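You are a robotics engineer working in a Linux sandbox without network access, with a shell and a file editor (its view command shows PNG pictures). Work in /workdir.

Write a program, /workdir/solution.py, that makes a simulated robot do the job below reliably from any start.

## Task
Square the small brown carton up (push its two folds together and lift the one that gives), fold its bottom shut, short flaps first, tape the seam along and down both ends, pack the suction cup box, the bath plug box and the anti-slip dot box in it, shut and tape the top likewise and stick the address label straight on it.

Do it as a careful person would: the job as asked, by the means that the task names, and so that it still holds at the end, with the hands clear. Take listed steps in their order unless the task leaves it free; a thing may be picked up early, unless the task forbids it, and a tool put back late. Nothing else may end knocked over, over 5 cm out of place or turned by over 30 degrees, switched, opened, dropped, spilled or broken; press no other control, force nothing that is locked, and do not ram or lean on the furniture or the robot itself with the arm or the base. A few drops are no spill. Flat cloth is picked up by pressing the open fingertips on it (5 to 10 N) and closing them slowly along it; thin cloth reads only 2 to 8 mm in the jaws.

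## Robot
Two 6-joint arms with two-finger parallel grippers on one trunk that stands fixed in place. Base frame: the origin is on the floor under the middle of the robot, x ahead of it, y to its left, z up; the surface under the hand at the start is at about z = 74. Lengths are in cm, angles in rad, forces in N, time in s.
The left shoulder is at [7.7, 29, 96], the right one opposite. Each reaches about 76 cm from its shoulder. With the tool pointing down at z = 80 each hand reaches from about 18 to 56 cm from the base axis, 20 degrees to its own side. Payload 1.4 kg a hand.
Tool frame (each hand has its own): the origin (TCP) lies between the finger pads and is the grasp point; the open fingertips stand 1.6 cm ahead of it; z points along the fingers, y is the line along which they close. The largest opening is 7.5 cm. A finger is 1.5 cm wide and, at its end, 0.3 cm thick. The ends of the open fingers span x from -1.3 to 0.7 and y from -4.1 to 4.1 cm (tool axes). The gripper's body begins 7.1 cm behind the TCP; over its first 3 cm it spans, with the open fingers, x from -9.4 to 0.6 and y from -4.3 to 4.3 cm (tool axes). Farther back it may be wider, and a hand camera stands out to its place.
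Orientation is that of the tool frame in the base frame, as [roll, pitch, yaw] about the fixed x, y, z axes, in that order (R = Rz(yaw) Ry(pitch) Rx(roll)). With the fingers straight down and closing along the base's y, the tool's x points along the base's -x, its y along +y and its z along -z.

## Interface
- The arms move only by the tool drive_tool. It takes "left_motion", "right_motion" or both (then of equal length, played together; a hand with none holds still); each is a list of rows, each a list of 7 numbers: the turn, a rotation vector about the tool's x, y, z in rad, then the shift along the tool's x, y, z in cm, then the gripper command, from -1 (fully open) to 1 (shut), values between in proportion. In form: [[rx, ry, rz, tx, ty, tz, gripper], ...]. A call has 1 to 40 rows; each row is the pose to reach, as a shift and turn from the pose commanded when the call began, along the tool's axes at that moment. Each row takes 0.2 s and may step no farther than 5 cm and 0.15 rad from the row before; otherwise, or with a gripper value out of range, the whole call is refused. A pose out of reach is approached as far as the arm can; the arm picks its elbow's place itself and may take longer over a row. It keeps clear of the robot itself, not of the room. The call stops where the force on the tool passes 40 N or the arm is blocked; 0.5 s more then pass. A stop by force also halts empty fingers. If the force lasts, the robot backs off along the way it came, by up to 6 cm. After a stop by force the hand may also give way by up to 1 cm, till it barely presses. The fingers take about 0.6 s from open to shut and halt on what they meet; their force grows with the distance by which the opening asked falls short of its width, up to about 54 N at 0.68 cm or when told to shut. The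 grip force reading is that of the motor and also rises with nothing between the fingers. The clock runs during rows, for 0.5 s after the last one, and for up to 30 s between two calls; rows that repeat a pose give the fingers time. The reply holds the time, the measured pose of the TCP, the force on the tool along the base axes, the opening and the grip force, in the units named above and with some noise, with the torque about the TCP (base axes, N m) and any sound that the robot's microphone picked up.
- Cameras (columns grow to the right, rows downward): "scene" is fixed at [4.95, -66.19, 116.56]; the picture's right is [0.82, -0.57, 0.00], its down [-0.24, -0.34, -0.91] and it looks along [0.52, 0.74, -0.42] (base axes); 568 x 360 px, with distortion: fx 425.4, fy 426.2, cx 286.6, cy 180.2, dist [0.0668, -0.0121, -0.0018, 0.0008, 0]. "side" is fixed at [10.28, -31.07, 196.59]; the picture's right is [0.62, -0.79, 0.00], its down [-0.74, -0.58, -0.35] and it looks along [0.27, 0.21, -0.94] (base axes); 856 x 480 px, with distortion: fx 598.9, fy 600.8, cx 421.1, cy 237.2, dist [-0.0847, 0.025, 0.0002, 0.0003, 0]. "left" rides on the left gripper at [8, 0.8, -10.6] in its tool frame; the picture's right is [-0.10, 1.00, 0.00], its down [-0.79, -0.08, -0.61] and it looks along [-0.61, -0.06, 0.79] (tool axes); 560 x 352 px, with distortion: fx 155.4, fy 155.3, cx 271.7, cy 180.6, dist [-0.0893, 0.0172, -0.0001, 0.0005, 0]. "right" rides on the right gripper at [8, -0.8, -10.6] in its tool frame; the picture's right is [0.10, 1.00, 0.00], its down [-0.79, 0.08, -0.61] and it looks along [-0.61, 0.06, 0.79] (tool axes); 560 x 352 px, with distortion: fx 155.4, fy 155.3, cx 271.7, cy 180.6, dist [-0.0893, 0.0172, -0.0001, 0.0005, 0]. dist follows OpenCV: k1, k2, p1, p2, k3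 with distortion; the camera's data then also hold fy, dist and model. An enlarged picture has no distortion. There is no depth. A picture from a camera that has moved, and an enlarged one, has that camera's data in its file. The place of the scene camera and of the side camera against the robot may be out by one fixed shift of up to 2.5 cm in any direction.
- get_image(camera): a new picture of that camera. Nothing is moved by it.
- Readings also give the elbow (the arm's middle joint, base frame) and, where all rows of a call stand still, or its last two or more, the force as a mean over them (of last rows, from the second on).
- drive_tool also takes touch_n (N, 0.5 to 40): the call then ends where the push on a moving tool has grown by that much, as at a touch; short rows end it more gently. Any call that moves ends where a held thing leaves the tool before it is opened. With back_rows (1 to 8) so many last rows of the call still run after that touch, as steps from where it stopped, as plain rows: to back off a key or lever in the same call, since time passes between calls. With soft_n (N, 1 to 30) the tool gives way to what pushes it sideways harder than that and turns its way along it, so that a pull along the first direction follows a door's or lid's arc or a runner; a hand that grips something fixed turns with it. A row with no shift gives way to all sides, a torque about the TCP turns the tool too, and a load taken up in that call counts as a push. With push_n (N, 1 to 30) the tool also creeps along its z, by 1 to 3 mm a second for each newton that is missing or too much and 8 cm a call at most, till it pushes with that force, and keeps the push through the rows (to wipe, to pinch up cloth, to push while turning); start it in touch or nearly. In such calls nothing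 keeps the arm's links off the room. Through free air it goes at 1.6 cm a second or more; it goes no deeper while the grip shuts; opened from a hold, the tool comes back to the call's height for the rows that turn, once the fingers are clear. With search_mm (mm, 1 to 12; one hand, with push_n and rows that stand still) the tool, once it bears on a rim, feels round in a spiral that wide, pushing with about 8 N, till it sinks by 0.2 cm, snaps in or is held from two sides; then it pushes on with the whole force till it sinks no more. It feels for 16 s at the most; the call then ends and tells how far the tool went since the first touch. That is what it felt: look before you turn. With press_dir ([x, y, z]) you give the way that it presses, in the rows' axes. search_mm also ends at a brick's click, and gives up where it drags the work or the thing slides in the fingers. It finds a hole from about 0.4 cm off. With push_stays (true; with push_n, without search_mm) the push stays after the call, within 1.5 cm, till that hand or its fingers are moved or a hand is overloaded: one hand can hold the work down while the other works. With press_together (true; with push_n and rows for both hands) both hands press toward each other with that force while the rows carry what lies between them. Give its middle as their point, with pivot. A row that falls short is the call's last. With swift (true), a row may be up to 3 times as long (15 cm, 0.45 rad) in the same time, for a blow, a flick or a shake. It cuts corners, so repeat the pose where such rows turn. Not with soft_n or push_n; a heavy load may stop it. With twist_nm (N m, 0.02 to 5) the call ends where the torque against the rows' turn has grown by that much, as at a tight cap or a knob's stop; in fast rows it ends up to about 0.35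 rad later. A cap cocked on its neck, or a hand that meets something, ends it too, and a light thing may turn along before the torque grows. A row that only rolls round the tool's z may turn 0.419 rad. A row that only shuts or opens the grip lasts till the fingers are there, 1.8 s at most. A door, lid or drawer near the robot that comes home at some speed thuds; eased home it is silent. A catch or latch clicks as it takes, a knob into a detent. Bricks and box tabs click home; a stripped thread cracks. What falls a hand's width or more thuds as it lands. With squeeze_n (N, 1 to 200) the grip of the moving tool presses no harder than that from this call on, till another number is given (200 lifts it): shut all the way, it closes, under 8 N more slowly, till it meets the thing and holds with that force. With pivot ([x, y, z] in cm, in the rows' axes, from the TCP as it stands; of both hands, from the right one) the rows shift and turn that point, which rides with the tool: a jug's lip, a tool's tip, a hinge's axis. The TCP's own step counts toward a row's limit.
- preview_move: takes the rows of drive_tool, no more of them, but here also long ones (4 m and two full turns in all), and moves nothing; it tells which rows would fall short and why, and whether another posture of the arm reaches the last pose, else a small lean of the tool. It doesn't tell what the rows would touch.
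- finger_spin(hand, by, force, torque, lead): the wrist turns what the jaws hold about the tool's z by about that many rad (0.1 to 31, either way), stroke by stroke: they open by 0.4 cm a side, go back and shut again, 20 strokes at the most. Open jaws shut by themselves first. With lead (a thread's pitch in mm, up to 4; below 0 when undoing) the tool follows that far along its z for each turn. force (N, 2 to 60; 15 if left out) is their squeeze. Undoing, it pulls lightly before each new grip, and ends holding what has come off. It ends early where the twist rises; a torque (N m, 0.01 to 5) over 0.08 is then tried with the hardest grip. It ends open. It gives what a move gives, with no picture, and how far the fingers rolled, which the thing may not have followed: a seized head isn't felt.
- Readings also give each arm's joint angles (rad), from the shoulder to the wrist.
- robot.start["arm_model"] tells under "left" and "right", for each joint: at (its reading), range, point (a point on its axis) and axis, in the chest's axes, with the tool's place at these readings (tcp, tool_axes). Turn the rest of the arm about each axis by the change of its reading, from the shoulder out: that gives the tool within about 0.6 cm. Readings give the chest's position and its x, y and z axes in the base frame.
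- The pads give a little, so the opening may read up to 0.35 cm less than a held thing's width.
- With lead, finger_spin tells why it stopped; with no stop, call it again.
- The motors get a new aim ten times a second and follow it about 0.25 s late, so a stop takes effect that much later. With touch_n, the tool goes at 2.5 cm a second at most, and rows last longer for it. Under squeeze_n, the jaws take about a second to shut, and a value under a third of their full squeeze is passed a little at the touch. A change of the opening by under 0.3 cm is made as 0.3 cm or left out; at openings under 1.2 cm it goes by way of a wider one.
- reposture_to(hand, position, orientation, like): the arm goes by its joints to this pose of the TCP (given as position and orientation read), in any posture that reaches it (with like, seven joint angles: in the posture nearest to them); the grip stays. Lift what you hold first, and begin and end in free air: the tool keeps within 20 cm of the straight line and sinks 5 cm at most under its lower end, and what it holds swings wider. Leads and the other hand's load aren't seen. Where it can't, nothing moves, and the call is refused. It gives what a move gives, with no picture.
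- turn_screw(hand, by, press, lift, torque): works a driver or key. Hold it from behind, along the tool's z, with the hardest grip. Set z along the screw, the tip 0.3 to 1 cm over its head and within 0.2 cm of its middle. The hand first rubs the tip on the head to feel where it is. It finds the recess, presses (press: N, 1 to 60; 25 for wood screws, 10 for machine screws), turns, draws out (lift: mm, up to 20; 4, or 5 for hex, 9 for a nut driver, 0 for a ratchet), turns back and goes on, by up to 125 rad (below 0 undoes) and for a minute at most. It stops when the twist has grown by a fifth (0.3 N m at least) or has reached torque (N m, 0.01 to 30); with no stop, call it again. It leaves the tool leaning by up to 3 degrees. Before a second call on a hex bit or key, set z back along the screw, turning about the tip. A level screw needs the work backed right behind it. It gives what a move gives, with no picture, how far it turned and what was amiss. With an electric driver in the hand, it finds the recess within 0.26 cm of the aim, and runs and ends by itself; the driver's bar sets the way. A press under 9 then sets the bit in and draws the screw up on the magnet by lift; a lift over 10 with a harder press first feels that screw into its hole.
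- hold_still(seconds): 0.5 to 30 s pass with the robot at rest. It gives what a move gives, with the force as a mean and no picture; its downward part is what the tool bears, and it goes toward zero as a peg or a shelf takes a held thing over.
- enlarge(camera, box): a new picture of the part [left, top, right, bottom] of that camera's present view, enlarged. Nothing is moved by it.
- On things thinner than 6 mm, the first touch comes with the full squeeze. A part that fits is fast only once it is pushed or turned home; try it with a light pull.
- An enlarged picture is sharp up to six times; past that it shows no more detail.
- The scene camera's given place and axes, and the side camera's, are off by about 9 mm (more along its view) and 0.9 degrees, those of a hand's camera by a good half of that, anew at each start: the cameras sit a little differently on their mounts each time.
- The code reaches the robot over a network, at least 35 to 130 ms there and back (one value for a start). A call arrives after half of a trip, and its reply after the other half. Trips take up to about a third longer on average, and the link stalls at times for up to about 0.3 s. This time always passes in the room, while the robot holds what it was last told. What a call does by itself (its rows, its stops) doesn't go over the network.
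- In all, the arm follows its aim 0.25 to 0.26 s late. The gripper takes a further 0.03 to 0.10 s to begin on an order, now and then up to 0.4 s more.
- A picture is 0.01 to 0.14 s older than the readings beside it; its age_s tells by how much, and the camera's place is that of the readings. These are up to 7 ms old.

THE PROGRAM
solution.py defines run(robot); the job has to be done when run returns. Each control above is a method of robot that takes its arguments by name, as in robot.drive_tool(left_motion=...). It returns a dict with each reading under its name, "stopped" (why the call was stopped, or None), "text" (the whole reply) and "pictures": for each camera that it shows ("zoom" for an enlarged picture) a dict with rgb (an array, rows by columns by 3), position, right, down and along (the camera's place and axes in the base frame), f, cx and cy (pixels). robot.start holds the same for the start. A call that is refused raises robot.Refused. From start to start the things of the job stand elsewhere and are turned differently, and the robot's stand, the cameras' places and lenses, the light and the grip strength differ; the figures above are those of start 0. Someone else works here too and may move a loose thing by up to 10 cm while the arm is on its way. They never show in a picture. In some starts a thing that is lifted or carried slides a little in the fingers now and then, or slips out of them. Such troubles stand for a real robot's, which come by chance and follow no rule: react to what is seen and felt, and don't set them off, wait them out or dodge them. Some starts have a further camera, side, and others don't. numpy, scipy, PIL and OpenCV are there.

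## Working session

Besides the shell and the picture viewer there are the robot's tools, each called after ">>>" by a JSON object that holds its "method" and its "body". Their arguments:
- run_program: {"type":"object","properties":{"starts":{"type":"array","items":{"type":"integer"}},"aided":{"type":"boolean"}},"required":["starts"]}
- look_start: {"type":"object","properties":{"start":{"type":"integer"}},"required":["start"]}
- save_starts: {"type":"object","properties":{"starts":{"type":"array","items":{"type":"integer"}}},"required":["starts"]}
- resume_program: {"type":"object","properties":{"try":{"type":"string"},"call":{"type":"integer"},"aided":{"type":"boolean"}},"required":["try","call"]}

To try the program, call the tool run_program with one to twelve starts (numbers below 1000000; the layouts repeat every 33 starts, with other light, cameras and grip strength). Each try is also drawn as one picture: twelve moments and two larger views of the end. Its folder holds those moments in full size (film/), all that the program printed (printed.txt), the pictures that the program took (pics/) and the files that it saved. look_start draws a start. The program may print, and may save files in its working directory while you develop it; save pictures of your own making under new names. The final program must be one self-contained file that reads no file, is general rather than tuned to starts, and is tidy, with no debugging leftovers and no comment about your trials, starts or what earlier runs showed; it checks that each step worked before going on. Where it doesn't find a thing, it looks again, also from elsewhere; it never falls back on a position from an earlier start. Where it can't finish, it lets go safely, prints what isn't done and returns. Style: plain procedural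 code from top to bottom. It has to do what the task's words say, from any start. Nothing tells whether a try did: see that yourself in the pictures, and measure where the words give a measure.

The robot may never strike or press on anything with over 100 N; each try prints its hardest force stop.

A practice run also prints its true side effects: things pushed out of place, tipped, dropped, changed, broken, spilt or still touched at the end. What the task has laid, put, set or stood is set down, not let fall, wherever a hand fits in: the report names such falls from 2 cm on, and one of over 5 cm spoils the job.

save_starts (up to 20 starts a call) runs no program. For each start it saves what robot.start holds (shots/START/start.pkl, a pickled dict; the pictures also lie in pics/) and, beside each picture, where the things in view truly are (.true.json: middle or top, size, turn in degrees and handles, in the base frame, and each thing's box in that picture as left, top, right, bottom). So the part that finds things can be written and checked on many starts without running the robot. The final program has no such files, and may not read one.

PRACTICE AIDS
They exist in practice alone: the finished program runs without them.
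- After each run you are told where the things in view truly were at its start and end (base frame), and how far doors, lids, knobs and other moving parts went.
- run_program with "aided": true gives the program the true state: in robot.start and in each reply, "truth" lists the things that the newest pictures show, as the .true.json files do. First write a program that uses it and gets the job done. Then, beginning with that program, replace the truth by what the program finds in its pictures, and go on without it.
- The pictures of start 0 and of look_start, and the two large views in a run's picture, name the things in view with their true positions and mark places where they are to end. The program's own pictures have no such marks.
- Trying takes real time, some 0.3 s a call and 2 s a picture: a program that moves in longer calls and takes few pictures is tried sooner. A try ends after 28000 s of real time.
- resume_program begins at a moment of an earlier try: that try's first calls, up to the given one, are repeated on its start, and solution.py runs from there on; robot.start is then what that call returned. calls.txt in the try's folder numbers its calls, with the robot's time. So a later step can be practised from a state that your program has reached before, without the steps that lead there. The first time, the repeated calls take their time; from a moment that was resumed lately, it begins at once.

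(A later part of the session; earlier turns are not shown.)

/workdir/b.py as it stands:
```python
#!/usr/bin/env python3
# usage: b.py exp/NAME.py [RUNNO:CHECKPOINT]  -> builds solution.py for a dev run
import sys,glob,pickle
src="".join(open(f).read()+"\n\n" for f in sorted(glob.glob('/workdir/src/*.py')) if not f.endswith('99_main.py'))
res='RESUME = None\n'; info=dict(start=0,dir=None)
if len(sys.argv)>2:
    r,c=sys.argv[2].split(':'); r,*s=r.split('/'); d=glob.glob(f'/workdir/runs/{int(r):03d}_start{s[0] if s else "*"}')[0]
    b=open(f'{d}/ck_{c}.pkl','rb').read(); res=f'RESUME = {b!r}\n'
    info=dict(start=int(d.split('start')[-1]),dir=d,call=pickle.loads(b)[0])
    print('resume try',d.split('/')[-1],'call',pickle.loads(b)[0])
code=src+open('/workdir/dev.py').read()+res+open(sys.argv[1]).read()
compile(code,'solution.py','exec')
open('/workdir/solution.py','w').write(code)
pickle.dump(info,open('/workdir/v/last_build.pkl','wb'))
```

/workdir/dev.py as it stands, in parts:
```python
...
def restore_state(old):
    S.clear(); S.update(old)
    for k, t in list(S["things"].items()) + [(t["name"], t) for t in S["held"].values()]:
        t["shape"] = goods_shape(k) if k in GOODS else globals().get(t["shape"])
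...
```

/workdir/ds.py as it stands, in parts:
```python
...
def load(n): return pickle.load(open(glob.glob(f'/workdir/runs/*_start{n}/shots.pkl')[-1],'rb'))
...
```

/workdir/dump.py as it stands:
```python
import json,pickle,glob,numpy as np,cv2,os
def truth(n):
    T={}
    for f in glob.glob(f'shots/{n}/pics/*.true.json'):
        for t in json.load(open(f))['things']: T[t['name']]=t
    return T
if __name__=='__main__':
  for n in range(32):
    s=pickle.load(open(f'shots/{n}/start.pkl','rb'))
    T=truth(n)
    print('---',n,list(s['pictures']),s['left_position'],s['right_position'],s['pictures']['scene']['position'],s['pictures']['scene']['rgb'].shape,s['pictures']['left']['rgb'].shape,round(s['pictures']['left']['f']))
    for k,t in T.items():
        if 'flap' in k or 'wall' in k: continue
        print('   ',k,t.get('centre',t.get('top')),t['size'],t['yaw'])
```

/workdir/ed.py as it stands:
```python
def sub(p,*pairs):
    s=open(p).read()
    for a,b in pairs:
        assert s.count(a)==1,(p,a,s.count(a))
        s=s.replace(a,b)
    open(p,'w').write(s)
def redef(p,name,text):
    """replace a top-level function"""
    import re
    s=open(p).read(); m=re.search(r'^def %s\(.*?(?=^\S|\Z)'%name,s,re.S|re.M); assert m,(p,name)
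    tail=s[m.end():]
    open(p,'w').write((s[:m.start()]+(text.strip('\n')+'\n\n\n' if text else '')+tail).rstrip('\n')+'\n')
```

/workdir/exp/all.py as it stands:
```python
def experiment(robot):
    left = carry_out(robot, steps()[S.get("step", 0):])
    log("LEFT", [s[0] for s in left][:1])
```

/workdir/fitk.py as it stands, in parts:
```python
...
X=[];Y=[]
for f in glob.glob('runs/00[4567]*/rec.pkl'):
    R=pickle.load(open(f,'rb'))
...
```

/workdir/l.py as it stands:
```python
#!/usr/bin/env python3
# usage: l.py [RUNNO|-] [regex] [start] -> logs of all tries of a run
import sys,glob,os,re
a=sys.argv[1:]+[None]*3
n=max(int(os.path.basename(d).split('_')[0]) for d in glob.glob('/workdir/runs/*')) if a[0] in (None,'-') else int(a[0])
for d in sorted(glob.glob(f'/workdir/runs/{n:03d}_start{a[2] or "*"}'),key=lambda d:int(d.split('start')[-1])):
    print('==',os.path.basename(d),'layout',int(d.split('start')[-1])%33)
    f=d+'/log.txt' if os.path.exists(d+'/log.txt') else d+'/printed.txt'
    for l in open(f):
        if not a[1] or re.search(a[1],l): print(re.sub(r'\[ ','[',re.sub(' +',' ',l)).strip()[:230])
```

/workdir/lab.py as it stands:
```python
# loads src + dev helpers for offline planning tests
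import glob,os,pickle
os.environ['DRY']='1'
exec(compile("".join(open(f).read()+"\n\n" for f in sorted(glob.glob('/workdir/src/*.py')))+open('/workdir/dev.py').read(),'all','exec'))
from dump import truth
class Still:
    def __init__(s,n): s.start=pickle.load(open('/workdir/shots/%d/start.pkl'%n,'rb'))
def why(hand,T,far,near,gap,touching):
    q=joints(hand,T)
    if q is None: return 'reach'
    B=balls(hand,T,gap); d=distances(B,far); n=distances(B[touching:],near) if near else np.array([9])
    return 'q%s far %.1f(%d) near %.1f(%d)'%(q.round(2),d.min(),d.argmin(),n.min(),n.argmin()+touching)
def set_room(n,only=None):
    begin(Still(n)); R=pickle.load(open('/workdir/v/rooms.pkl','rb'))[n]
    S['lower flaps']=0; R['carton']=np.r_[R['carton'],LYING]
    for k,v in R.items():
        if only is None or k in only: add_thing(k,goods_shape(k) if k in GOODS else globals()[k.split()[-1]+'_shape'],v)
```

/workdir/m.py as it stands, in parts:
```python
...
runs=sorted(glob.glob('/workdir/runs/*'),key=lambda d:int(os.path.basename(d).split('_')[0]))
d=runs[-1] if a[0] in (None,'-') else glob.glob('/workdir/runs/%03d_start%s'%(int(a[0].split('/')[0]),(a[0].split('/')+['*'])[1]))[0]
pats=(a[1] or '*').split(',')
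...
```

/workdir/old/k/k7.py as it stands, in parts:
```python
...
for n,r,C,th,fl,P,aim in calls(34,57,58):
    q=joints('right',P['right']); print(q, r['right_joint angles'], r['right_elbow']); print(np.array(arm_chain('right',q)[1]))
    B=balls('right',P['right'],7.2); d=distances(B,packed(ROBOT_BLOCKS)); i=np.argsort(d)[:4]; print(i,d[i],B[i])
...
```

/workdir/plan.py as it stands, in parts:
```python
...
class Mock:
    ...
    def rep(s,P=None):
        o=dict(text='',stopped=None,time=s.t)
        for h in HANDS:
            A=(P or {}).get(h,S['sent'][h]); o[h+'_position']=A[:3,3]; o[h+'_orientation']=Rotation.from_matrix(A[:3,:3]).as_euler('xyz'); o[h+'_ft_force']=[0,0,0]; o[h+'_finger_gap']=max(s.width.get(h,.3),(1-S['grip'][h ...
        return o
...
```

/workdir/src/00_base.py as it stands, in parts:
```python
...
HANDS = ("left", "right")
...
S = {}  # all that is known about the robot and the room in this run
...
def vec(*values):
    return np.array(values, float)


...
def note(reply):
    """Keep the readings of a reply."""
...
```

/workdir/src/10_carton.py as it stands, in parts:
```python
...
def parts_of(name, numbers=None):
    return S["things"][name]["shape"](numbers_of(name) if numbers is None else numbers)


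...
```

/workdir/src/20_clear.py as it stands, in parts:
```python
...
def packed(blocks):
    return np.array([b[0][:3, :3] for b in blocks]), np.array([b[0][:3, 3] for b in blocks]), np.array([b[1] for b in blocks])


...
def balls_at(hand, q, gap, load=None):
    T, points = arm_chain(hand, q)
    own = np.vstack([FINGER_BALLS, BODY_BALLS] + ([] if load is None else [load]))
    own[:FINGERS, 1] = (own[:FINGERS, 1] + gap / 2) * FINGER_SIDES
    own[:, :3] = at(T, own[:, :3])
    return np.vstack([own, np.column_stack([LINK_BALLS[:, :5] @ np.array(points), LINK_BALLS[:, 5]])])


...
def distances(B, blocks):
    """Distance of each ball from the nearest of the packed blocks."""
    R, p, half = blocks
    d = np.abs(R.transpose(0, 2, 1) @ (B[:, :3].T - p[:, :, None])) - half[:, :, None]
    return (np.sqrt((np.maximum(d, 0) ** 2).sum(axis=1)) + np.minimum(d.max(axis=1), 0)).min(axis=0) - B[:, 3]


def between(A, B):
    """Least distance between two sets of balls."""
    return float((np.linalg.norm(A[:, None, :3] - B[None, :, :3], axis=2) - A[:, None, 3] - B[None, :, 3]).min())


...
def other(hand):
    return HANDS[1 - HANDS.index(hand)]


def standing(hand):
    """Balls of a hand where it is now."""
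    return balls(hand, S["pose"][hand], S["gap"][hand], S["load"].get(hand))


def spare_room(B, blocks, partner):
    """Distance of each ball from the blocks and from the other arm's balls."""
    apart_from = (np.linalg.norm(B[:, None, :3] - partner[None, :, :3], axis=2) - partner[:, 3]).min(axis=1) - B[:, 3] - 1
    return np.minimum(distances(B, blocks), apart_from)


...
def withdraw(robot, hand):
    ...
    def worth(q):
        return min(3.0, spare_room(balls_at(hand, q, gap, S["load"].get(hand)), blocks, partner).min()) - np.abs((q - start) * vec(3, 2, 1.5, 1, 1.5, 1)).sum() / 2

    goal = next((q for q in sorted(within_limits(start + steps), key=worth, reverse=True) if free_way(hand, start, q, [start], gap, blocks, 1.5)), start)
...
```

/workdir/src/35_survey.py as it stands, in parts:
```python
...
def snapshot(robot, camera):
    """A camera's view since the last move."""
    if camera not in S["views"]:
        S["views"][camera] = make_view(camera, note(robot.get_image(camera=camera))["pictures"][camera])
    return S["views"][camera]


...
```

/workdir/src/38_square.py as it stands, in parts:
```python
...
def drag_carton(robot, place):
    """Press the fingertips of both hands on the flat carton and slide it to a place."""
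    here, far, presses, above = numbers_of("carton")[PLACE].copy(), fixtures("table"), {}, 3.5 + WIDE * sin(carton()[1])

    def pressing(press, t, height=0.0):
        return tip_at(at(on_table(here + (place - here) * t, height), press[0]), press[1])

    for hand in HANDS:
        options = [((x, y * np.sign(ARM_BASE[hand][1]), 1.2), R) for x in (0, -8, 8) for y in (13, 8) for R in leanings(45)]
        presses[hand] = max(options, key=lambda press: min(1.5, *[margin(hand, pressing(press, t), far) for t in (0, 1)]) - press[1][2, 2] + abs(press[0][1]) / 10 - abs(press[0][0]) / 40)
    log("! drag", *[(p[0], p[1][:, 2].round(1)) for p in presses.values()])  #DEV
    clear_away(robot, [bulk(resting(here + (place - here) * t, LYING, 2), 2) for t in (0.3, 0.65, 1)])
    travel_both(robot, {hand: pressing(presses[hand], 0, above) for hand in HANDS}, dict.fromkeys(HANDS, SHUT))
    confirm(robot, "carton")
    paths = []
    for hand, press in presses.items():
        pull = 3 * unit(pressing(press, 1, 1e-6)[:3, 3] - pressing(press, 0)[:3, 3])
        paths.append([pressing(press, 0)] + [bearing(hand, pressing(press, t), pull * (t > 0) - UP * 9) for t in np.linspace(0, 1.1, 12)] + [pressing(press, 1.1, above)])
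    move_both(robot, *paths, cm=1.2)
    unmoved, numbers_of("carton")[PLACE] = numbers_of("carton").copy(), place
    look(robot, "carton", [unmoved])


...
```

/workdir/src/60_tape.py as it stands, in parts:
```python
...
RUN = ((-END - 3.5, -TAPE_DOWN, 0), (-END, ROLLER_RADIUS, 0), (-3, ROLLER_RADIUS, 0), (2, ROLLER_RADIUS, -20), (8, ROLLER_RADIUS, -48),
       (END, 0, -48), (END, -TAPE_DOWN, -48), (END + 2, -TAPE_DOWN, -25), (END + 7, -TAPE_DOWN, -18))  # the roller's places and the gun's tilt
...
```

```bash
cd /workdir && export OMP_NUM_THREADS=1 && python - <<'EOF'
from ed import *
sub('/workdir/src/20_clear.py',('''        return min(3.0, spare_room(balls_at(hand, q, gap, S["load"].get(hand)), blocks, partner).min()) - np.abs((q - start) * vec(3, 2, 1.5, 1, 1.5, 1)).sum() / 2
''','''        B = balls_at(hand, q, gap, S["load"].get(hand))
        return min(3.0, spare_room(B, blocks, partner).min()) + B[0, 2] / 20 - np.abs((q - start) * vec(3, 2, 1.5, 1, 1.5, 1)).sum() / 2
'''))
sub('/workdir/src/38_square.py',('''*[(p[0], p[1][:, 2].round(1)) for p in presses.values()])''','''*[np.r_[p[0][:2], p[1][:, 2].round(1)] for p in presses.values()])'''))
EOF
python plan.py 0; ./b.py exp/all.py
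```

```text
0 STOP square the carton up t61 cpu 55 pinch 0 pass 0 gun 0
 !! FAILED square the carton up the right hand finds no free way
 !! recover the right hand finds no free way
```

>>> {"method": "run_program", "body": {"starts": [99,105,103], "aided": true}}

```text
start 99: the program ran to its end; ended at 399 s after 141 calls; force stops 3, the hardest at 40 N; side effects: none; picture: runs/063_start99/film.png
truly, at the start (base frame, cm): suction cup box middle [30.2, 14.2, 75.8], turned -61.0 degrees; small brown carton inside top [39.8, -7.0, 81.8], turned -87.0 degrees; bath plug box middle [47.3, 17.1, 75.5], turned 116.0 degrees; anti-slip dot box middle [32.8, 26.1, 75.3], turned 164.0 degrees; address label middle [60.8, 14.3, 81.5], turned -78.0 degrees; small brown carton front bottom flap middle [35.4, -7.3, 74.2], turned to 0.0 degrees (shut 90.0, open 0.0); small brown carton left bottom flap middle [35.6, -3.7, 74.8], turned to 0.0 degrees (shut 90.0, open 0.0); small brown carton back bottom flap middle [36.1, -22.2, 75.1], turned to 0.0 degrees (shut 90.0, open 0.0); small brown carton left wall middle [44.1, -3.3, 74.8], turned to 2.0 degrees (shut 90.0, open 0.0); small brown carton right bottom flap middle [36.6, -25.7, 74.4], turned to -0.0 degrees (shut 90.0, open 0.0); small brown carton back wall middle [44.9, -21.8, 75.1], turned to 178.0 degrees (shut 90.0, open 0.0); small brown carton right wall middle [45.1, -25.3, 74.4], turned to 2.0 degrees (shut 90.0, open 0.0); small brown carton left top flap middle [52.6, -2.9, 74.8], turned to 0.0 degrees (shut 90.0, open 0.0); small brown carton front top flap middle [53.1, -6.4, 74.2], turned to 0.0 degrees (shut 90.0, open 0.0); small brown carton back top flap middle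 [53.8, -21.4, 75.1], turned to 0.0 degrees (shut 90.0, open 0.0); small brown carton right top flap middle [53.6, -24.9, 74.4], turned to -0.0 degrees (shut 90.0, open 0.0)
truly, at the end (base frame, cm): small brown carton middle [44.3, -13.9, 74.2], turned -86.0 degrees; suction cup box middle [30.1, 14.3, 75.8], turned -62.0 degrees; small brown carton inside top [39.9, -14.3, 81.8], turned -86.0 degrees; bath plug box middle [46.7, 28.5, 75.5], turned -180.0 degrees; anti-slip dot box middle [32.8, 26.1, 75.3], turned 164.0 degrees; address label middle [60.8, 14.3, 81.5], turned -78.0 degrees; small brown carton back bottom flap middle [36.6, -28.8, 79.4], turned to 0.1 degrees (shut 90.0, open 0.0); small brown carton right bottom flap middle [37.3, -32.7, 76.6], turned to -0.1 degrees (shut 90.0, open 0.0); small brown carton back wall middle [45.4, -28.1, 79.4], turned to 161.1 degrees (shut 90.0, open 0.0); small brown carton right wall middle [45.7, -32.1, 76.6], turned to 18.9 degrees (shut 90.0, open 0.0); small brown carton front bottom flap middle [35.5, -14.6, 74.2], turned to 0.0 degrees (shut 90.0, open 0.0); small brown carton left bottom flap middle [35.6, -10.6, 77.0], turned to -0.1 degrees (shut 90.0, open 0.0); small brown carton back top flap middle [54.3, -27.4, 79.4], turned to 0.1 degrees (shut 90.0, open 0.0); small brown carton right top flap middle [54.2, -31.4, 76.6], turned to -0.1 degrees (shut 90.0, open 0.0); small brown carton left wall middle [44.0, -10.0, 77.0], turned to 18.9 degrees (shut 90.0, open 0.0); blue tape gun middle [56.2, -48.0, 76.9], turned 12.0 degrees
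truly, parts that move: small brown carton front bottom flap turns from 90 (shut) to 0 (open) degrees: 0 at the start, 0 to 1.1 on the way, 0 at the end; small brown carton left bottom flap turns from 90 (shut) to 0 (open) degrees: 0 at the start, -0.1 to 0 on the way, -0.1 at the end; small brown carton back bottom flap turns from 90 (shut) to 0 (open) degrees: 0 at the start, 0 to 0.1 on the way, 0.1 at the end; small brown carton left wall turns from 90 (shut) to 0 (open) degrees: 2 at the start, 2 to 73.9 on the way, 18.9 at the end; small brown carton right bottom flap turns from 90 (shut) to 0 (open) degrees: -0 at the start, -0.2 to -0 on the way, -0.1 at the end; small brown carton back wall turns from 90 (shut) to 0 (open) degrees: 178 at the start, 106.1 to 178 on the way, 161.1 at the end; small brown carton right wall turns from 90 (shut) to 0 (open) degrees: 2 at the start, 2 to 73.9 on the way, 18.9 at the end; small brown carton left top flap turns from 90 (shut) to 0 (open) degrees: 0 at the start, -0.1 to 0 on the way, -0.1 at the end
Could not square the carton up: the hands were stopped on the folds.
Could not square the carton up: the hands were stopped on the folds.
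Could not square the carton up: the hands were stopped on the folds.
Could not square the carton up: a pose is out of the left arm's reach.

start 105: the program ran to its end; ended at 1289 s after 598 calls; force stops 3, the hardest at 43 N; side effects: none; picture: runs/063_start105/film.png
truly, at the start (base frame, cm): suction cup box middle [27.3, 21.3, 75.8], turned -141.0 degrees; small brown carton inside top [40.8, -1.4, 81.8], turned -83.0 degrees; bath plug box middle [32.0, 32.1, 75.5], turned 3.0 degrees; anti-slip dot box middle [45.2, 37.6, 75.3], turned 112.0 degrees; address label middle [55.5, 21.9, 81.5], turned -83.0 degrees; small brown carton left bottom flap middle [36.4, 1.6, 74.8], turned to 0.0 degrees (shut 90.0, open 0.0); small brown carton front bottom flap middle [36.4, -1.9, 74.2], turned to 0.0 degrees (shut 90.0, open 0.0); small brown carton back bottom flap middle [38.1, -16.8, 75.1], turned to 0.0 degrees (shut 90.0, open 0.0); small brown carton left wall middle [44.8, 2.6, 74.8], turned to 2.0 degrees (shut 90.0, open 0.0); small brown carton right bottom flap middle [38.9, -20.2, 74.4], turned to -0.0 degrees (shut 90.0, open 0.0); small brown carton back wall middle [46.9, -15.8, 75.1], turned to 178.0 degrees (shut 90.0, open 0.0); small brown carton left top flap middle [53.3, 3.6, 74.8], turned to 0.0 degrees (shut 90.0, open 0.0); small brown carton right wall middle [47.3, -19.3, 74.4], turned to 2.0 degrees (shut 90.0, open 0.0); small brown carton front top flap middle [54.0, 0.1, 74.2], turned to 0.0 degrees (shut 90.0, open 0.0); small brown carton back top flap middle [55.7, -14.8, 75.1], turned to 0.0 degrees (shut 90.0, open 0.0); label feeder middle [58.8, 22.3, 77.7], turned -83.0 degrees
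truly, at the end (base frame, cm): small brown carton middle [48.8, 0.1, 79.2], turned -53.0 degrees; suction cup box middle [42.1, -6.8, 76.4], turned -49.0 degrees; small brown carton inside top [42.7, -4.5, 74.8], turned -53.0 degrees; bath plug box middle [40.9, -6.9, 79.7], turned -50.0 degrees; anti-slip dot box middle [47.8, -1.8, 77.0], turned -51.0 degrees; address label middle [58.2, 29.1, 81.5], turned -106.0 degrees; small brown carton back top flap middle [36.6, -9.1, 88.1], turned to 1.2 degrees (shut 90.0, open 0.0); small brown carton right top flap middle [47.3, -10.7, 85.5], turned to 65.0 degrees (shut 90.0, open 0.0); small brown carton back wall middle [36.6, -9.2, 79.2], turned to 90.5 degrees (shut 90.0, open 0.0); blue tape gun middle [48.6, -45.5, 76.9], turned 41.0 degrees; small brown carton right wall middle [49.4, -13.5, 79.2], turned to 89.5 degrees (shut 90.0, open 0.0); small brown carton left wall middle [36.0, 4.4, 79.2], turned to 89.5 degrees (shut 90.0, open 0.0); small brown carton left top flap middle [38.2, 1.5, 84.9], turned to 75.6 degrees (shut 90.0, open 0.0); door lever middle [1.7, 53.2, 102.1], turned to -0.0 degrees (shut 0.0, open 40.0); small brown carton back bottom flap middle [39.6, -6.9, 74.2], turned to 90.0 degrees (shut 90.0, open 0.0); small brown carton right bottom flap middle [47.1, -10.4, 74.5], turned to 89.7 degrees (shut 90.0, open 0.0)
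truly, parts that move: small brown carton left bottom flap turns from 90 (shut) to 0 (open) degrees: 0 at the start, -0.5 to 168.6 on the way, 89.7 at the end; small brown carton front bottom flap turns from 90 (shut) to 0 (open) degrees: 0 at the start, -2.8 to 90.7 on the way, 90 at the end; small brown carton back bottom flap turns from 90 (shut) to 0 (open) degrees: 0 at the start, -8.9 to 90.7 on the way, 90 at the end; small brown carton left wall turns from 90 (shut) to 0 (open) degrees: 2 at the start, 2 to 135 on the way, 89.5 at the end; small brown carton right bottom flap turns from 90 (shut) to 0 (open) degrees: -0 at the start, -0 to 166.6 on the way, 89.7 at the end; small brown carton back wall turns from 90 (shut) to 0 (open) degrees: 178 at the start, 45 to 178 on the way, 90.5 at the end; small brown carton left top flap turns from 90 (shut) to 0 (open) degrees: 0 at the start, 0 to 128.1 on the way, 75.6 at the end; small brown carton right wall turns from 90 (shut) to 0 (open) degrees: 2 at the start, 2 to 135 on the way, 89.5 at the end
Could not square the carton up: the carton does not stay square.
Could not square the carton up: the carton does not stay square.
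Could not square the carton up: the hands were stopped on the folds.
Could not fold the long top flaps: the carton is not to be seen.
Could not fold the long top flaps: the long flaps do not stay half shut.
Could not fold the long top flaps: the long flaps do not stay half shut.
Could not fold the long top flaps: the long flaps do not stay half shut.

start 103: the program ran to its end; ended at 1134 s after 552 calls; force stops 3, the hardest at 44 N; side effects: none; picture: runs/063_start103/film.png
truly, at the start (base frame, cm): suction cup box middle [38.0, 22.9, 75.8], turned 35.0 degrees; small brown carton inside top [42.9, -4.2, 81.8], turned -99.0 degrees; bath plug box middle [54.8, 29.9, 75.5], turned -126.0 degrees; anti-slip dot box middle [34.6, 39.7, 75.3], turned 34.0 degrees; address label middle [67.3, 22.6, 81.5], turned -103.0 degrees; small brown carton back bottom flap middle [36.2, -18.3, 75.1], turned to 0.0 degrees (shut 90.0, open 0.0); small brown carton front bottom flap middle [38.5, -3.5, 74.2], turned to 0.0 degrees (shut 90.0, open 0.0); small brown carton left bottom flap middle [39.4, -0.1, 74.8], turned to 0.0 degrees (shut 90.0, open 0.0); small brown carton right bottom flap middle [36.0, -21.8, 74.4], turned to -0.0 degrees (shut 90.0, open 0.0); small brown carton back wall middle [45.0, -19.7, 75.1], turned to 178.0 degrees (shut 90.0, open 0.0); small brown carton left wall middle [47.8, -1.4, 74.8], turned to 2.0 degrees (shut 90.0, open 0.0); small brown carton right wall middle [44.4, -23.2, 74.4], turned to 2.0 degrees (shut 90.0, open 0.0); small brown carton back top flap middle [53.7, -21.0, 75.1], turned to 0.0 degrees (shut 90.0, open 0.0); small brown carton front top flap middle [56.1, -6.2, 74.2], turned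 to 0.0 degrees (shut 90.0, open 0.0); small brown carton left top flap middle [56.2, -2.7, 74.8], turned to 0.0 degrees (shut 90.0, open 0.0); small brown carton right top flap middle [52.8, -24.4, 74.4], turned to -0.0 degrees (shut 90.0, open 0.0)
truly, at the end (base frame, cm): small brown carton middle [48.8, 2.9, 79.2], turned -56.0 degrees; suction cup box middle [43.1, -1.5, 76.5], turned -50.0 degrees; bath plug box middle [42.7, -1.1, 79.8], turned -52.0 degrees; anti-slip dot box middle [47.7, 1.3, 77.0], turned -57.0 degrees; address label middle [67.3, 22.6, 81.5], turned -103.0 degrees; small brown carton back top flap middle [36.1, -5.7, 88.1], turned to 1.0 degrees (shut 90.0, open 0.0); door lever middle [11.4, 57.2, 102.1], turned to -0.0 degrees (shut 0.0, open 40.0); small brown carton left top flap middle [38.1, 5.0, 85.5], turned to 65.3 degrees (shut 90.0, open 0.0); small brown carton left wall middle [36.2, 7.9, 79.2], turned to 89.8 degrees (shut 90.0, open 0.0); small brown carton right top flap middle [46.6, -7.6, 84.8], turned to 75.9 degrees (shut 90.0, open 0.0); small brown carton back wall middle [36.1, -5.7, 79.2], turned to 90.2 degrees (shut 90.0, open 0.0); small brown carton right wall middle [48.7, -10.7, 79.2], turned to 89.8 degrees (shut 90.0, open 0.0); blue tape gun middle [53.9, -42.2, 76.9], turned 41.0 degrees; small brown carton front top flap middle [48.7, 2.8, 88.1], turned to 1.2 degrees (shut 90.0, open 0.0); small brown carton left bottom flap middle [38.3, 4.7, 74.5], turned to 89.7 degrees (shut 90.0, open 0.0); small brown carton right bottom flap middle [46.5, -7.5, 74.5], turned to 89.7 degrees (shut 90.0, open 0.0)
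truly, parts that move: small brown carton back bottom flap turns from 90 (shut) to 0 (open) degrees: 0 at the start, -7.6 to 90.7 on the way, 90 at the end; small brown carton front bottom flap turns from 90 (shut) to 0 (open) degrees: 0 at the start, -2.4 to 90.7 on the way, 90.1 at the end; small brown carton left bottom flap turns from 90 (shut) to 0 (open) degrees: 0 at the start, 0 to 170.2 on the way, 89.7 at the end; small brown carton right bottom flap turns from 90 (shut) to 0 (open) degrees: -0 at the start, -0 to 168.7 on the way, 89.7 at the end; small brown carton back wall turns from 90 (shut) to 0 (open) degrees: 178 at the start, 45 to 178 on the way, 90.2 at the end; small brown carton left wall turns from 90 (shut) to 0 (open) degrees: 2 at the start, 2 to 135 on the way, 89.8 at the end; small brown carton right wall turns from 90 (shut) to 0 (open) degrees: 2 at the start, 2 to 135 on the way, 89.8 at the end; small brown carton back top flap turns from 90 (shut) to 0 (open) degrees: 0 at the start, -0.2 to 8.8 on the way, 1 at the end
Could not fold the long top flaps: the long flaps do not stay half shut.
Could not fold the long top flaps: the carton is not to be seen.
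Could not fold the long top flaps: the long flaps do not stay half shut.
Could not fold the long top flaps: the long flaps do not stay half shut.
```

```bash
cd /workdir && ./l.py - '^(!!|! ===|LEFT|real|Trace|.*stopped|.*[sS]ound|.*heard)' | cut -c1-200
```

```text
== 063_start99 layout 0
! ==== 0 find the things t0 ck s0 call 0
! ==== 1 square the carton up t48 ck s1 call 23
#65 drive_tool stopped in row 25 (left hand): the force on the tool passed its limit at 40 N (the readings are from after the stop); the commanded pose is now the measured one
!! FAILED square the carton up the hands were stopped on the folds
#95 drive_tool stopped in row 23 (left hand): the force on the tool passed its limit at 40 N (the readings are from after the stop); the commanded pose is now the measured one
!! FAILED square the carton up the hands were stopped on the folds
#125 drive_tool stopped in row 24 (left hand): the force on the tool passed its limit at 40 N (the readings are from after the stop); the commanded pose is now the measured one
!! FAILED square the carton up the hands were stopped on the folds
!! FAILED square the carton up a pose is out of the left arm's reach
LEFT ['square the carton up']
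real time 708 s, calls 141, sim 399 s
== 063_start103 layout 4
! ==== 0 find the things t0 ck s0 call 0
! ==== 1 square the carton up t44 ck s1 call 23
! ==== 2 fold the short bottom flaps t143 ck s2 call 54
! ==== 3 fold the long bottom flaps t223 ck s3 call 94
#107 drive_tool stopped in row 10 (right hand): the held thing left the tool; the commanded pose is now the measured one
! ==== 4 tape the bottom t265 ck s4 call 112
#154 drive_tool heard: rip
#155 drive_tool heard: rip
#157 drive_tool heard: rip, rip
#162 drive_tool heard: rip, rip, rip
#163 drive_tool heard: rip
#166 drive_tool heard: rip
#167 drive_tool heard: rip
#173 drive_tool heard: snap
! ==== 5 turn the carton over t382 ck s5 call 180
! ==== 6 pack the suction cup box t422 ck s6 call 195
! ==== 7 pack the anti-slip dot box t520 ck s7 call 253
! ==== 8 pack the bath plug box t576 ck s8 call 297
! ==== 9 fold the short top flaps t645 ck s9 call 345
! ==== 10 fold the long top flaps t677 ck s10 call 373
!! FAILED fold the long top flaps the long flaps do not stay half shut
#433 drive_tool stopped in row 8 (right hand): the force on the tool passed its limit at 40 N (the readings are from after the stop); the commanded pose is now the measured one
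#434 drive_tool stopped in row 13 (right hand): the force on the tool passed its limit at 44 N (the readings are from after the stop); the commanded pose is now the measured one
!! FAILED fold the long top flaps the carton is not to be seen
!! FAILED fold the long top flaps the long flaps do not stay half shut
#538 drive_tool stopped in row 5 (right hand): the force on the tool passed its limit at 41 N (the readings are from after the stop); the commanded pose is now the measured one
!! FAILED fold the long top flaps the long flaps do not stay half shut
LEFT ['fold the long top flaps']
real time 2314 s, calls 552, sim 1133 s
== 063_start105 layout 6
! ==== 0 find the things t0 ck s0 call 0
! ==== 1 square the carton up t46 ck s1 call 23
!! FAILED square the carton up the carton does not stay square
!! FAILED square the carton up the carton does not stay square
#82 drive_tool stopped in row 21 (left hand): the force on the tool passed its limit at 40 N (the readings are from after the stop); the commanded pose is now the measured one
!! FAILED square the carton up the hands were stopped on the folds
! ==== 2 fold the short bottom flaps t342 ck s2 call 119
! ==== 3 fold the long bottom flaps t418 ck s3 call 159
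#172 drive_tool stopped in row 6 (right hand): the held thing left the tool; the commanded pose is now the measured one
! ==== 4 tape the bottom t460 ck s4 call 177
#221 drive_tool heard: rip
#222 drive_tool heard: rip
#224 drive_tool heard: snap, rip, rip
#229 drive_tool heard: rip, rip, rip
#230 drive_tool heard: rip
#233 drive_tool heard: rip
#234 drive_tool heard: rip
#240 drive_tool heard: snap
! ==== 5 turn the carton over t584 ck s5 call 247
! ==== 6 pack the suction cup box t616 ck s6 call 262
! ==== 7 pack the anti-slip dot box t708 ck s7 call 319
! ==== 8 pack the bath plug box t772 ck s8 call 365
! ==== 9 fold the short top flaps t838 ck s9 call 411
! ==== 10 fold the long top flaps t868 ck s10 call 438
!! FAILED fold the long top flaps the carton is not to be seen
!! FAILED fold the long top flaps the long flaps do not stay half shut
#536 drive_tool stopped in row 9 (right hand): the force on the tool passed its limit at 42 N (the readings are from after the stop); the commanded pose is now the measured one
!! FAILED fold the long top flaps the long flaps do not stay half shut
#583 drive_tool stopped in row 7 (right hand): the force on the tool passed its limit at 43 N (the readings are from after the stop); the commanded pose is now the measured one
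!! FAILED fold the long top flaps the long flaps do not stay half shut
LEFT ['fold the long top flaps']
real time 2608 s, calls 598, sim 1288 s
```

```bash
cd /workdir && export OMP_NUM_THREADS=1 && cat > q.py <<'EOF'
#!/usr/bin/env python3
# q.py RUN/START a-b[,c] [hands] -> readings of calls
import sys,glob,pickle,numpy as np
r,s=sys.argv[1].split('/'); R={x[0]:x for x in pickle.load(open(glob.glob('/workdir/runs/%03d_start%s'%(int(r),s))[0]+'/rec.pkl','rb'))}
for part in sys.argv[2].split(','):
    a=[int(v) for v in part.split('-')]
    for n in range(a[0],a[-1]+1):
        x=R[n]
        if x[1]=='get_image' and len(a)>1: continue
        print(n,'t%.0f'%x[3]['time'],*[('%s p%s F%s q%s g%.1f'%(h[0],np.round(x[3][h+'_position'],1).tolist(),np.round(x[3][h+'_ft_force']).astype(int).tolist(),np.round(x[3][h+'_joint angles'],2).tolist(),x[3][h+'_finger_gap'])).replace(', ',' ') for h in ('left','right') if h[0] in (sys.argv+['lr'])[3]])
EOF
chmod +x q.py; ./q.py 63/99 61-65,95,125 l; ./q.py 62/105 31-32,78-79 l; ./q.py 63/105 31-33,78-82 l; ./l.py 63 'push|lifting' 105 | head -20; python - <<'EOF'
exec(open('lab.py').read())
for d in ('063_start99','063_start105','063_start103'):
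    n,old=pickle.load(open(f'runs/{d}/ck_s1.pkl','rb')); print(d,*[np.r_[np.degrees(v[:6]),v[6:]].round(1) for v in old['skew'].values()])
EOF
```

```text
61 t136 l p[42.2 9.6 75.1] F[0 4 11] q[0.27 0.89 0.0 1.64 0.48 1.03 0.41] g0.0
62 t140 l p[42.4 8.7 75.1] F[-2 8 3] q[0.28 0.89 0.0 1.63 0.46 1.02 0.42] g0.0
63 t145 l p[42.0 8.6 75.3] F[-3 23 7] q[0.29 0.89 0.0 1.63 0.49 1.01 0.43] g0.0
64 t148 l p[42.0 9.0 75.2] F[-2 6 5] q[0.28 0.89 0.0 1.63 0.48 1.02 0.42] g0.0
65 t153 l p[44.4 -0.6 74.7] F[-1 1 -1] q[0.42 1.01 0.0 1.52 0.21 0.92 0.7] g0.0
95 t252 l p[42.4 0.6 74.7] F[0 0 0] q[0.41 0.96 0.0 1.63 0.18 0.89 0.65] g0.0
125 t349 l p[43.0 -1.1 74.8] F[1 0 0] q[0.44 1.02 0.0 1.5 0.27 0.87 0.6] g0.0
32 t84 l p[42.4 12.4 77.7] F[-14 6 21] q[0.2 0.76 0.0 1.75 0.45 1.0 0.3] g0.0
78 t181 l p[44.3 11.0 77.5] F[-9 4 17] q[0.23 0.82 0.0 1.65 0.47 1.01 0.31] g0.0
79 t183 l p[44.6 9.8 76.7] F[-1 0 -1] q[0.25 0.85 0.0 1.62 0.44 1.03 0.37] g0.0
32 t87 l p[42.6 12.6 77.6] F[-15 5 25] q[0.2 0.76 0.0 1.74 0.46 1.03 0.3] g0.0
33 t90 l p[44.1 10.6 77.5] F[-6 3 9] q[0.23 0.79 0.0 1.72 0.36 0.99 0.32] g0.0
78 t223 l p[42.1 24.6 74.8] F[0 2 8] q[-0.1 0.68 0.0 2.05 0.14 0.99 -0.02] g0.0
79 t226 l p[42.1 24.3 74.8] F[-2 10 9] q[-0.1 0.68 0.0 2.06 0.13 0.98 -0.0] g0.0
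80 t231 l p[42.1 23.9 74.9] F[-1 22 7] q[-0.09 0.68 0.0 2.06 0.13 0.96 0.0] g0.0
81 t234 l p[42.2 24.3 74.8] F[-3 8 3] q[-0.1 0.68 0.0 2.05 0.14 0.98 -0.01] g0.0
82 t239 l p[43.0 16.0 74.5] F[-1 0 1] q[0.06 0.74 0.0 2.12 -0.22 0.88 0.31] g0.0
== 063_start105 layout 6
! lifting 1.50 {'left': (-1, 0), 'right': (-1, 0)}
push (12, 10) span 30.88 wall 2 | 0 0 0 -0 | [45.4 -3.3 74.6] yaw 5 tip 90
! lifting 1.50 {'left': (-1, 0), 'right': (-1, 0)}
push (12, 10) span 36.91 wall 2 | 0 0 0 -0 | [43.9 -2.4 75.1] yaw 0 tip 90
push (18, 25) span 20.82 wall 2 | 0 0 0 -0 | [43.1 6.1 76.1] yaw -4 tip 90
push (36, 10) span 27.18 wall 2 | ? 0 0 0 | [43.4 5.7 74.6] yaw -3 tip 90
push (100, 5) span 20.64 wall 2 | 0 0 ? 0 | [43.6 3.7 74.6] yaw -2 tip 90
push (45, -3) span 35.79 wall 2 | 0 0 ? 0 | [43.6 3.7 74.6] yaw -2 tip 90
! lifting 1.50 {'left': (-1, 20), 'right': (-1, 0)}
push (12, 10) span 36.64 wall 2 | 0 0 0 0 | [43.7 5.2 75.4] yaw -2 tip 90
push (18, 25) span 35.37 wall 19 | 0 0 0 0 | [43.7 5.5 76.8] yaw -2 tip 90
push (36, 10) span 35.51 wall 30 | 0 0 0 0 | [43.7 6.1 78.2] yaw -3 tip 90
! lifting 1.50 {'left': (-1, 0), 'right': (-1, 0)}
push (12, 10) span 36.21 wall 19 | 0 1 -0 -0 | [46.1 -4.7 76.8] yaw 12 tip 90
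push (18, 25) span 33.68 wall 38 | 0 1 -0 -0 | [45.9 -3.5 79. ] yaw 13 tip 90
push (36, 10) span 33.41 wall 47 | 0 1 -0 -0 | [45.8 -2.8 79.9] yaw 13 tip 90
push (100, 5) span 22.13 wall 106 | 0 1 -0 -0 | [46.4 -9.4 82.6] yaw 11 tip 88
push (45, -3) span 35.95 wall 52 | ? 1 -0 -0 | [47.4 -16.6 80.3] yaw 10 tip 90
push 4.3999999999999995 8 wall 87 | 55 46 105 105 | LOW 7 -2 0 0 [39.7 -5.6 86.6] yaw 45 tip 0
063_start99 [ 0.1  0.2 -0.5 -3.7 -1.   1.8 -1.7  0.5  0.1] [-0.1 -0.1 -0.1  1.2 -0.7 -0.2  0.3  0.4  0.1]
063_start105 [ 0.1  0.  -0.4 -1.5 -1.4 -4.7 -0.7  1.  -0.1] [-0.1 -0.4  0.9  0.8 -0.2 -1.   0.6  0.5 -0. ]
063_start103 [ 0.2  0.1 -0.  -4.  -1.2  1.6 -1.6  0.3  0.4] [-0.1 -0.2  0.1 -2.2  1.   0.7 -0.7 -0.4  0. ]
```

```bash
cd /workdir && ls runs/062_start105/film runs/062_start105/pics | head -60 | tr '\n' ' '; grep -n "" runs/062_start105/calls.txt | sed -n 30,36p | cut -c1-150
```

```text
runs/062_start105/film: 00_0s.png 01_32s.png 02_67s.png 03_80s.png 04_100s.png 05_116s.png 06_128s.png 07_152s.png 08_174s.png 09_186s.png 10_207s.png 11_231s.png  runs/062_start105/pics: 000_left.json 000_left.png 000_right.json 000_right.png 000_scene.json 000_scene.png 000_side.json 000_side.png 002_scene.json 002_scene.png 003_right.json 003_right.png 004_left.json 004_left.png 005_side.json 005_side.png 007_left.json 007_left.png 008_right.json 008_right.png 011_left.json 011_left.png 012_right.json 012_right.png 015_right.json 015_right.png 017_left.json 017_left.png 019_left.json 019_left.png 022_left.json 022_left.png 024_right.json 024_right.png 027_right.json 027_right.png 028_scene.json 028_scene.png 029_side.json 029_side.png 033_scene.json 033_scene.png 034_right.json 034_right.png 035_left.json 30:30 80.1 s get_image
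31:31 80.3 s get_image
32:32 83.5 s drive_tool
33:33 86.5 s drive_tool
34:34 91.7 s drive_tool
35:35 95.2 s drive_tool
36:36 99.6 s drive_tool
```

View /workdir/runs/062_start105/film.png

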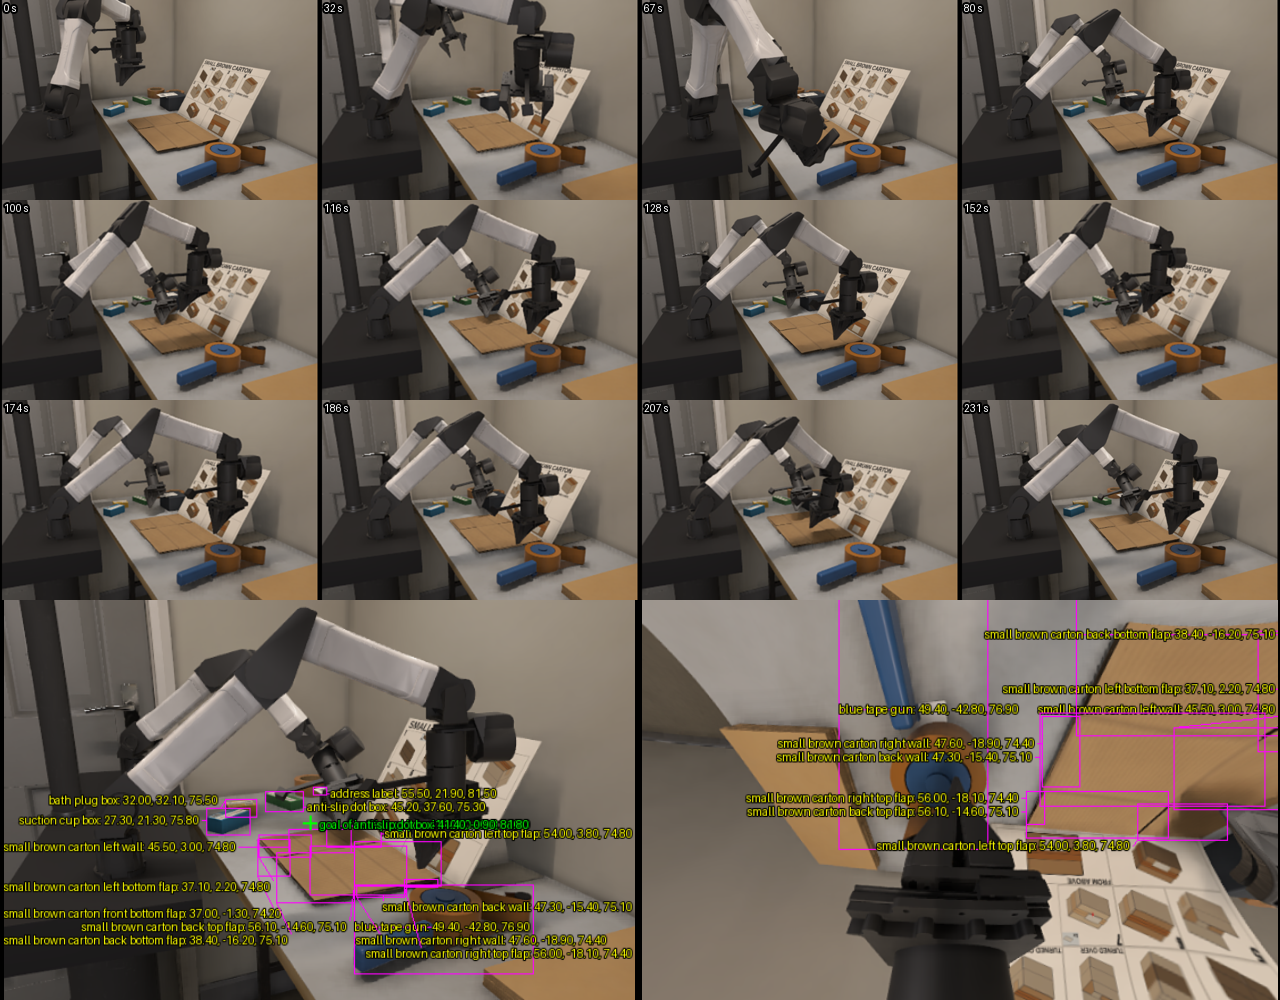

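```bash
cd /workdir && export OMP_NUM_THREADS=1 && cat > c.py <<'EOF'
# c.py RUN/START CK calls -> nearest things to the hands' balls
exec(open('/workdir/lab.py').read())
r,s=sys.argv[1].split('/'); d=glob.glob('/workdir/runs/%03d_start%s'%(int(r),s))[0]
restore_state(pickle.load(open(f'{d}/ck_{sys.argv[2]}.pkl','rb'))[1]); R={x[0]:x for x in pickle.load(open(d+'/rec.pkl','rb'))}
for n in map(int,sys.argv[3].split(',')):
    note(R[n][3])
    for h in HANDS:
        B=standing(h); o=sorted((distances(B,packed(parts_of(k))).min(),k,distances(B,packed(parts_of(k))).argmin()) for k in S['things'])
        print(n,h,*['%s %.1f (%d)'%(k,v,i) for v,k,i in o[:3]],'arms %.1f'%between(B,standing(other(h))))
if len(sys.argv)>4:
    for k,t in S['things'].items(): print(k,t['numbers'].round(1),t.get('share'))
EOF
python c.py 62/105 s1 32,78 v; python c.py 63/99 s1 65,95;  python c.py 63/105 s1 82; python - <<'EOF'
import cv2,numpy as np,glob
d='/workdir/runs/062_start105/'
a=cv2.imread(d+'film/08_174s.png'); print(a.shape)
b=cv2.imread(d+'pics/036_side.png') if glob.glob(d+'pics/036_side.png') else cv2.imread(sorted(glob.glob(d+'pics/03*_side.png'))[0]); c=cv2.imread(d+'pics/035_left.png'); s=cv2.imread(d+'pics/033_scene.png')
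cv2.imwrite('/workdir/v/m.jpg',np.hstack([cv2.resize(b[60:330,150:500],(700,540)),cv2.resize(s[80:260,200:433],(700,540))]))
EOF
```

```text
32 left feeder 0.4 (14) carton 2.5 (0) table 2.7 (0) arms 36.3
32 right table -0.1 (0) carton 0.9 (6) gun 4.2 (26) arms 36.3
78 left feeder 0.0 (28) carton 1.8 (2) table 2.5 (2) arms 36.3
78 right table -0.1 (0) carton 2.3 (6) gun 3.1 (26) arms 36.3
carton [ 45.9  -8.1   6.4   2.   -0.   -0.   -0.    0.  -90. ] 0.962253193960511
leaflet [69.1 -8.4  6.4] 0.319672131147541
table [51.2 -7.4  6.1] None
walls [51.2 -7.4  6.1] None
paper [ 65.8 -59.7   6.7] 0.9403973509933775
gun [ 52.4 -40.5  16.3] 0.8428571428571429
feeder [55.4 22.2  6.6] 0.7422934648581998
suction cup box [27.2 21.7 39.6] 0.757201646090535
bath plug box [ 31.9  32.5 182. ] 0.4723926380368098
anti-slip dot box [ 45.1  37.9 112.3] 0.8846153846153846
roll [56.7 48.5  5.6] 0.9130434782608695
other roll [65.8 38.4 11.1] 0.8477366255144033
65 left carton -0.4 (2) table -0.0 (2) bath plug box 4.1 (25) arms 30.5
65 right carton 12.4 (2) table 13.7 (2) leaflet 15.6 (14) arms 30.5
95 left carton -0.4 (2) table -0.0 (2) bath plug box 3.0 (25) arms 31.5
95 right carton 12.1 (3) table 13.3 (3) gun 18.1 (15) arms 31.5
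82 left table -0.2 (2) feeder 0.4 (15) suction cup box 0.5 (36) arms 32.1
82 right carton 11.7 (0) table 13.0 (0) leaflet 17.2 (14) arms 32.1
(400, 640, 3)
```

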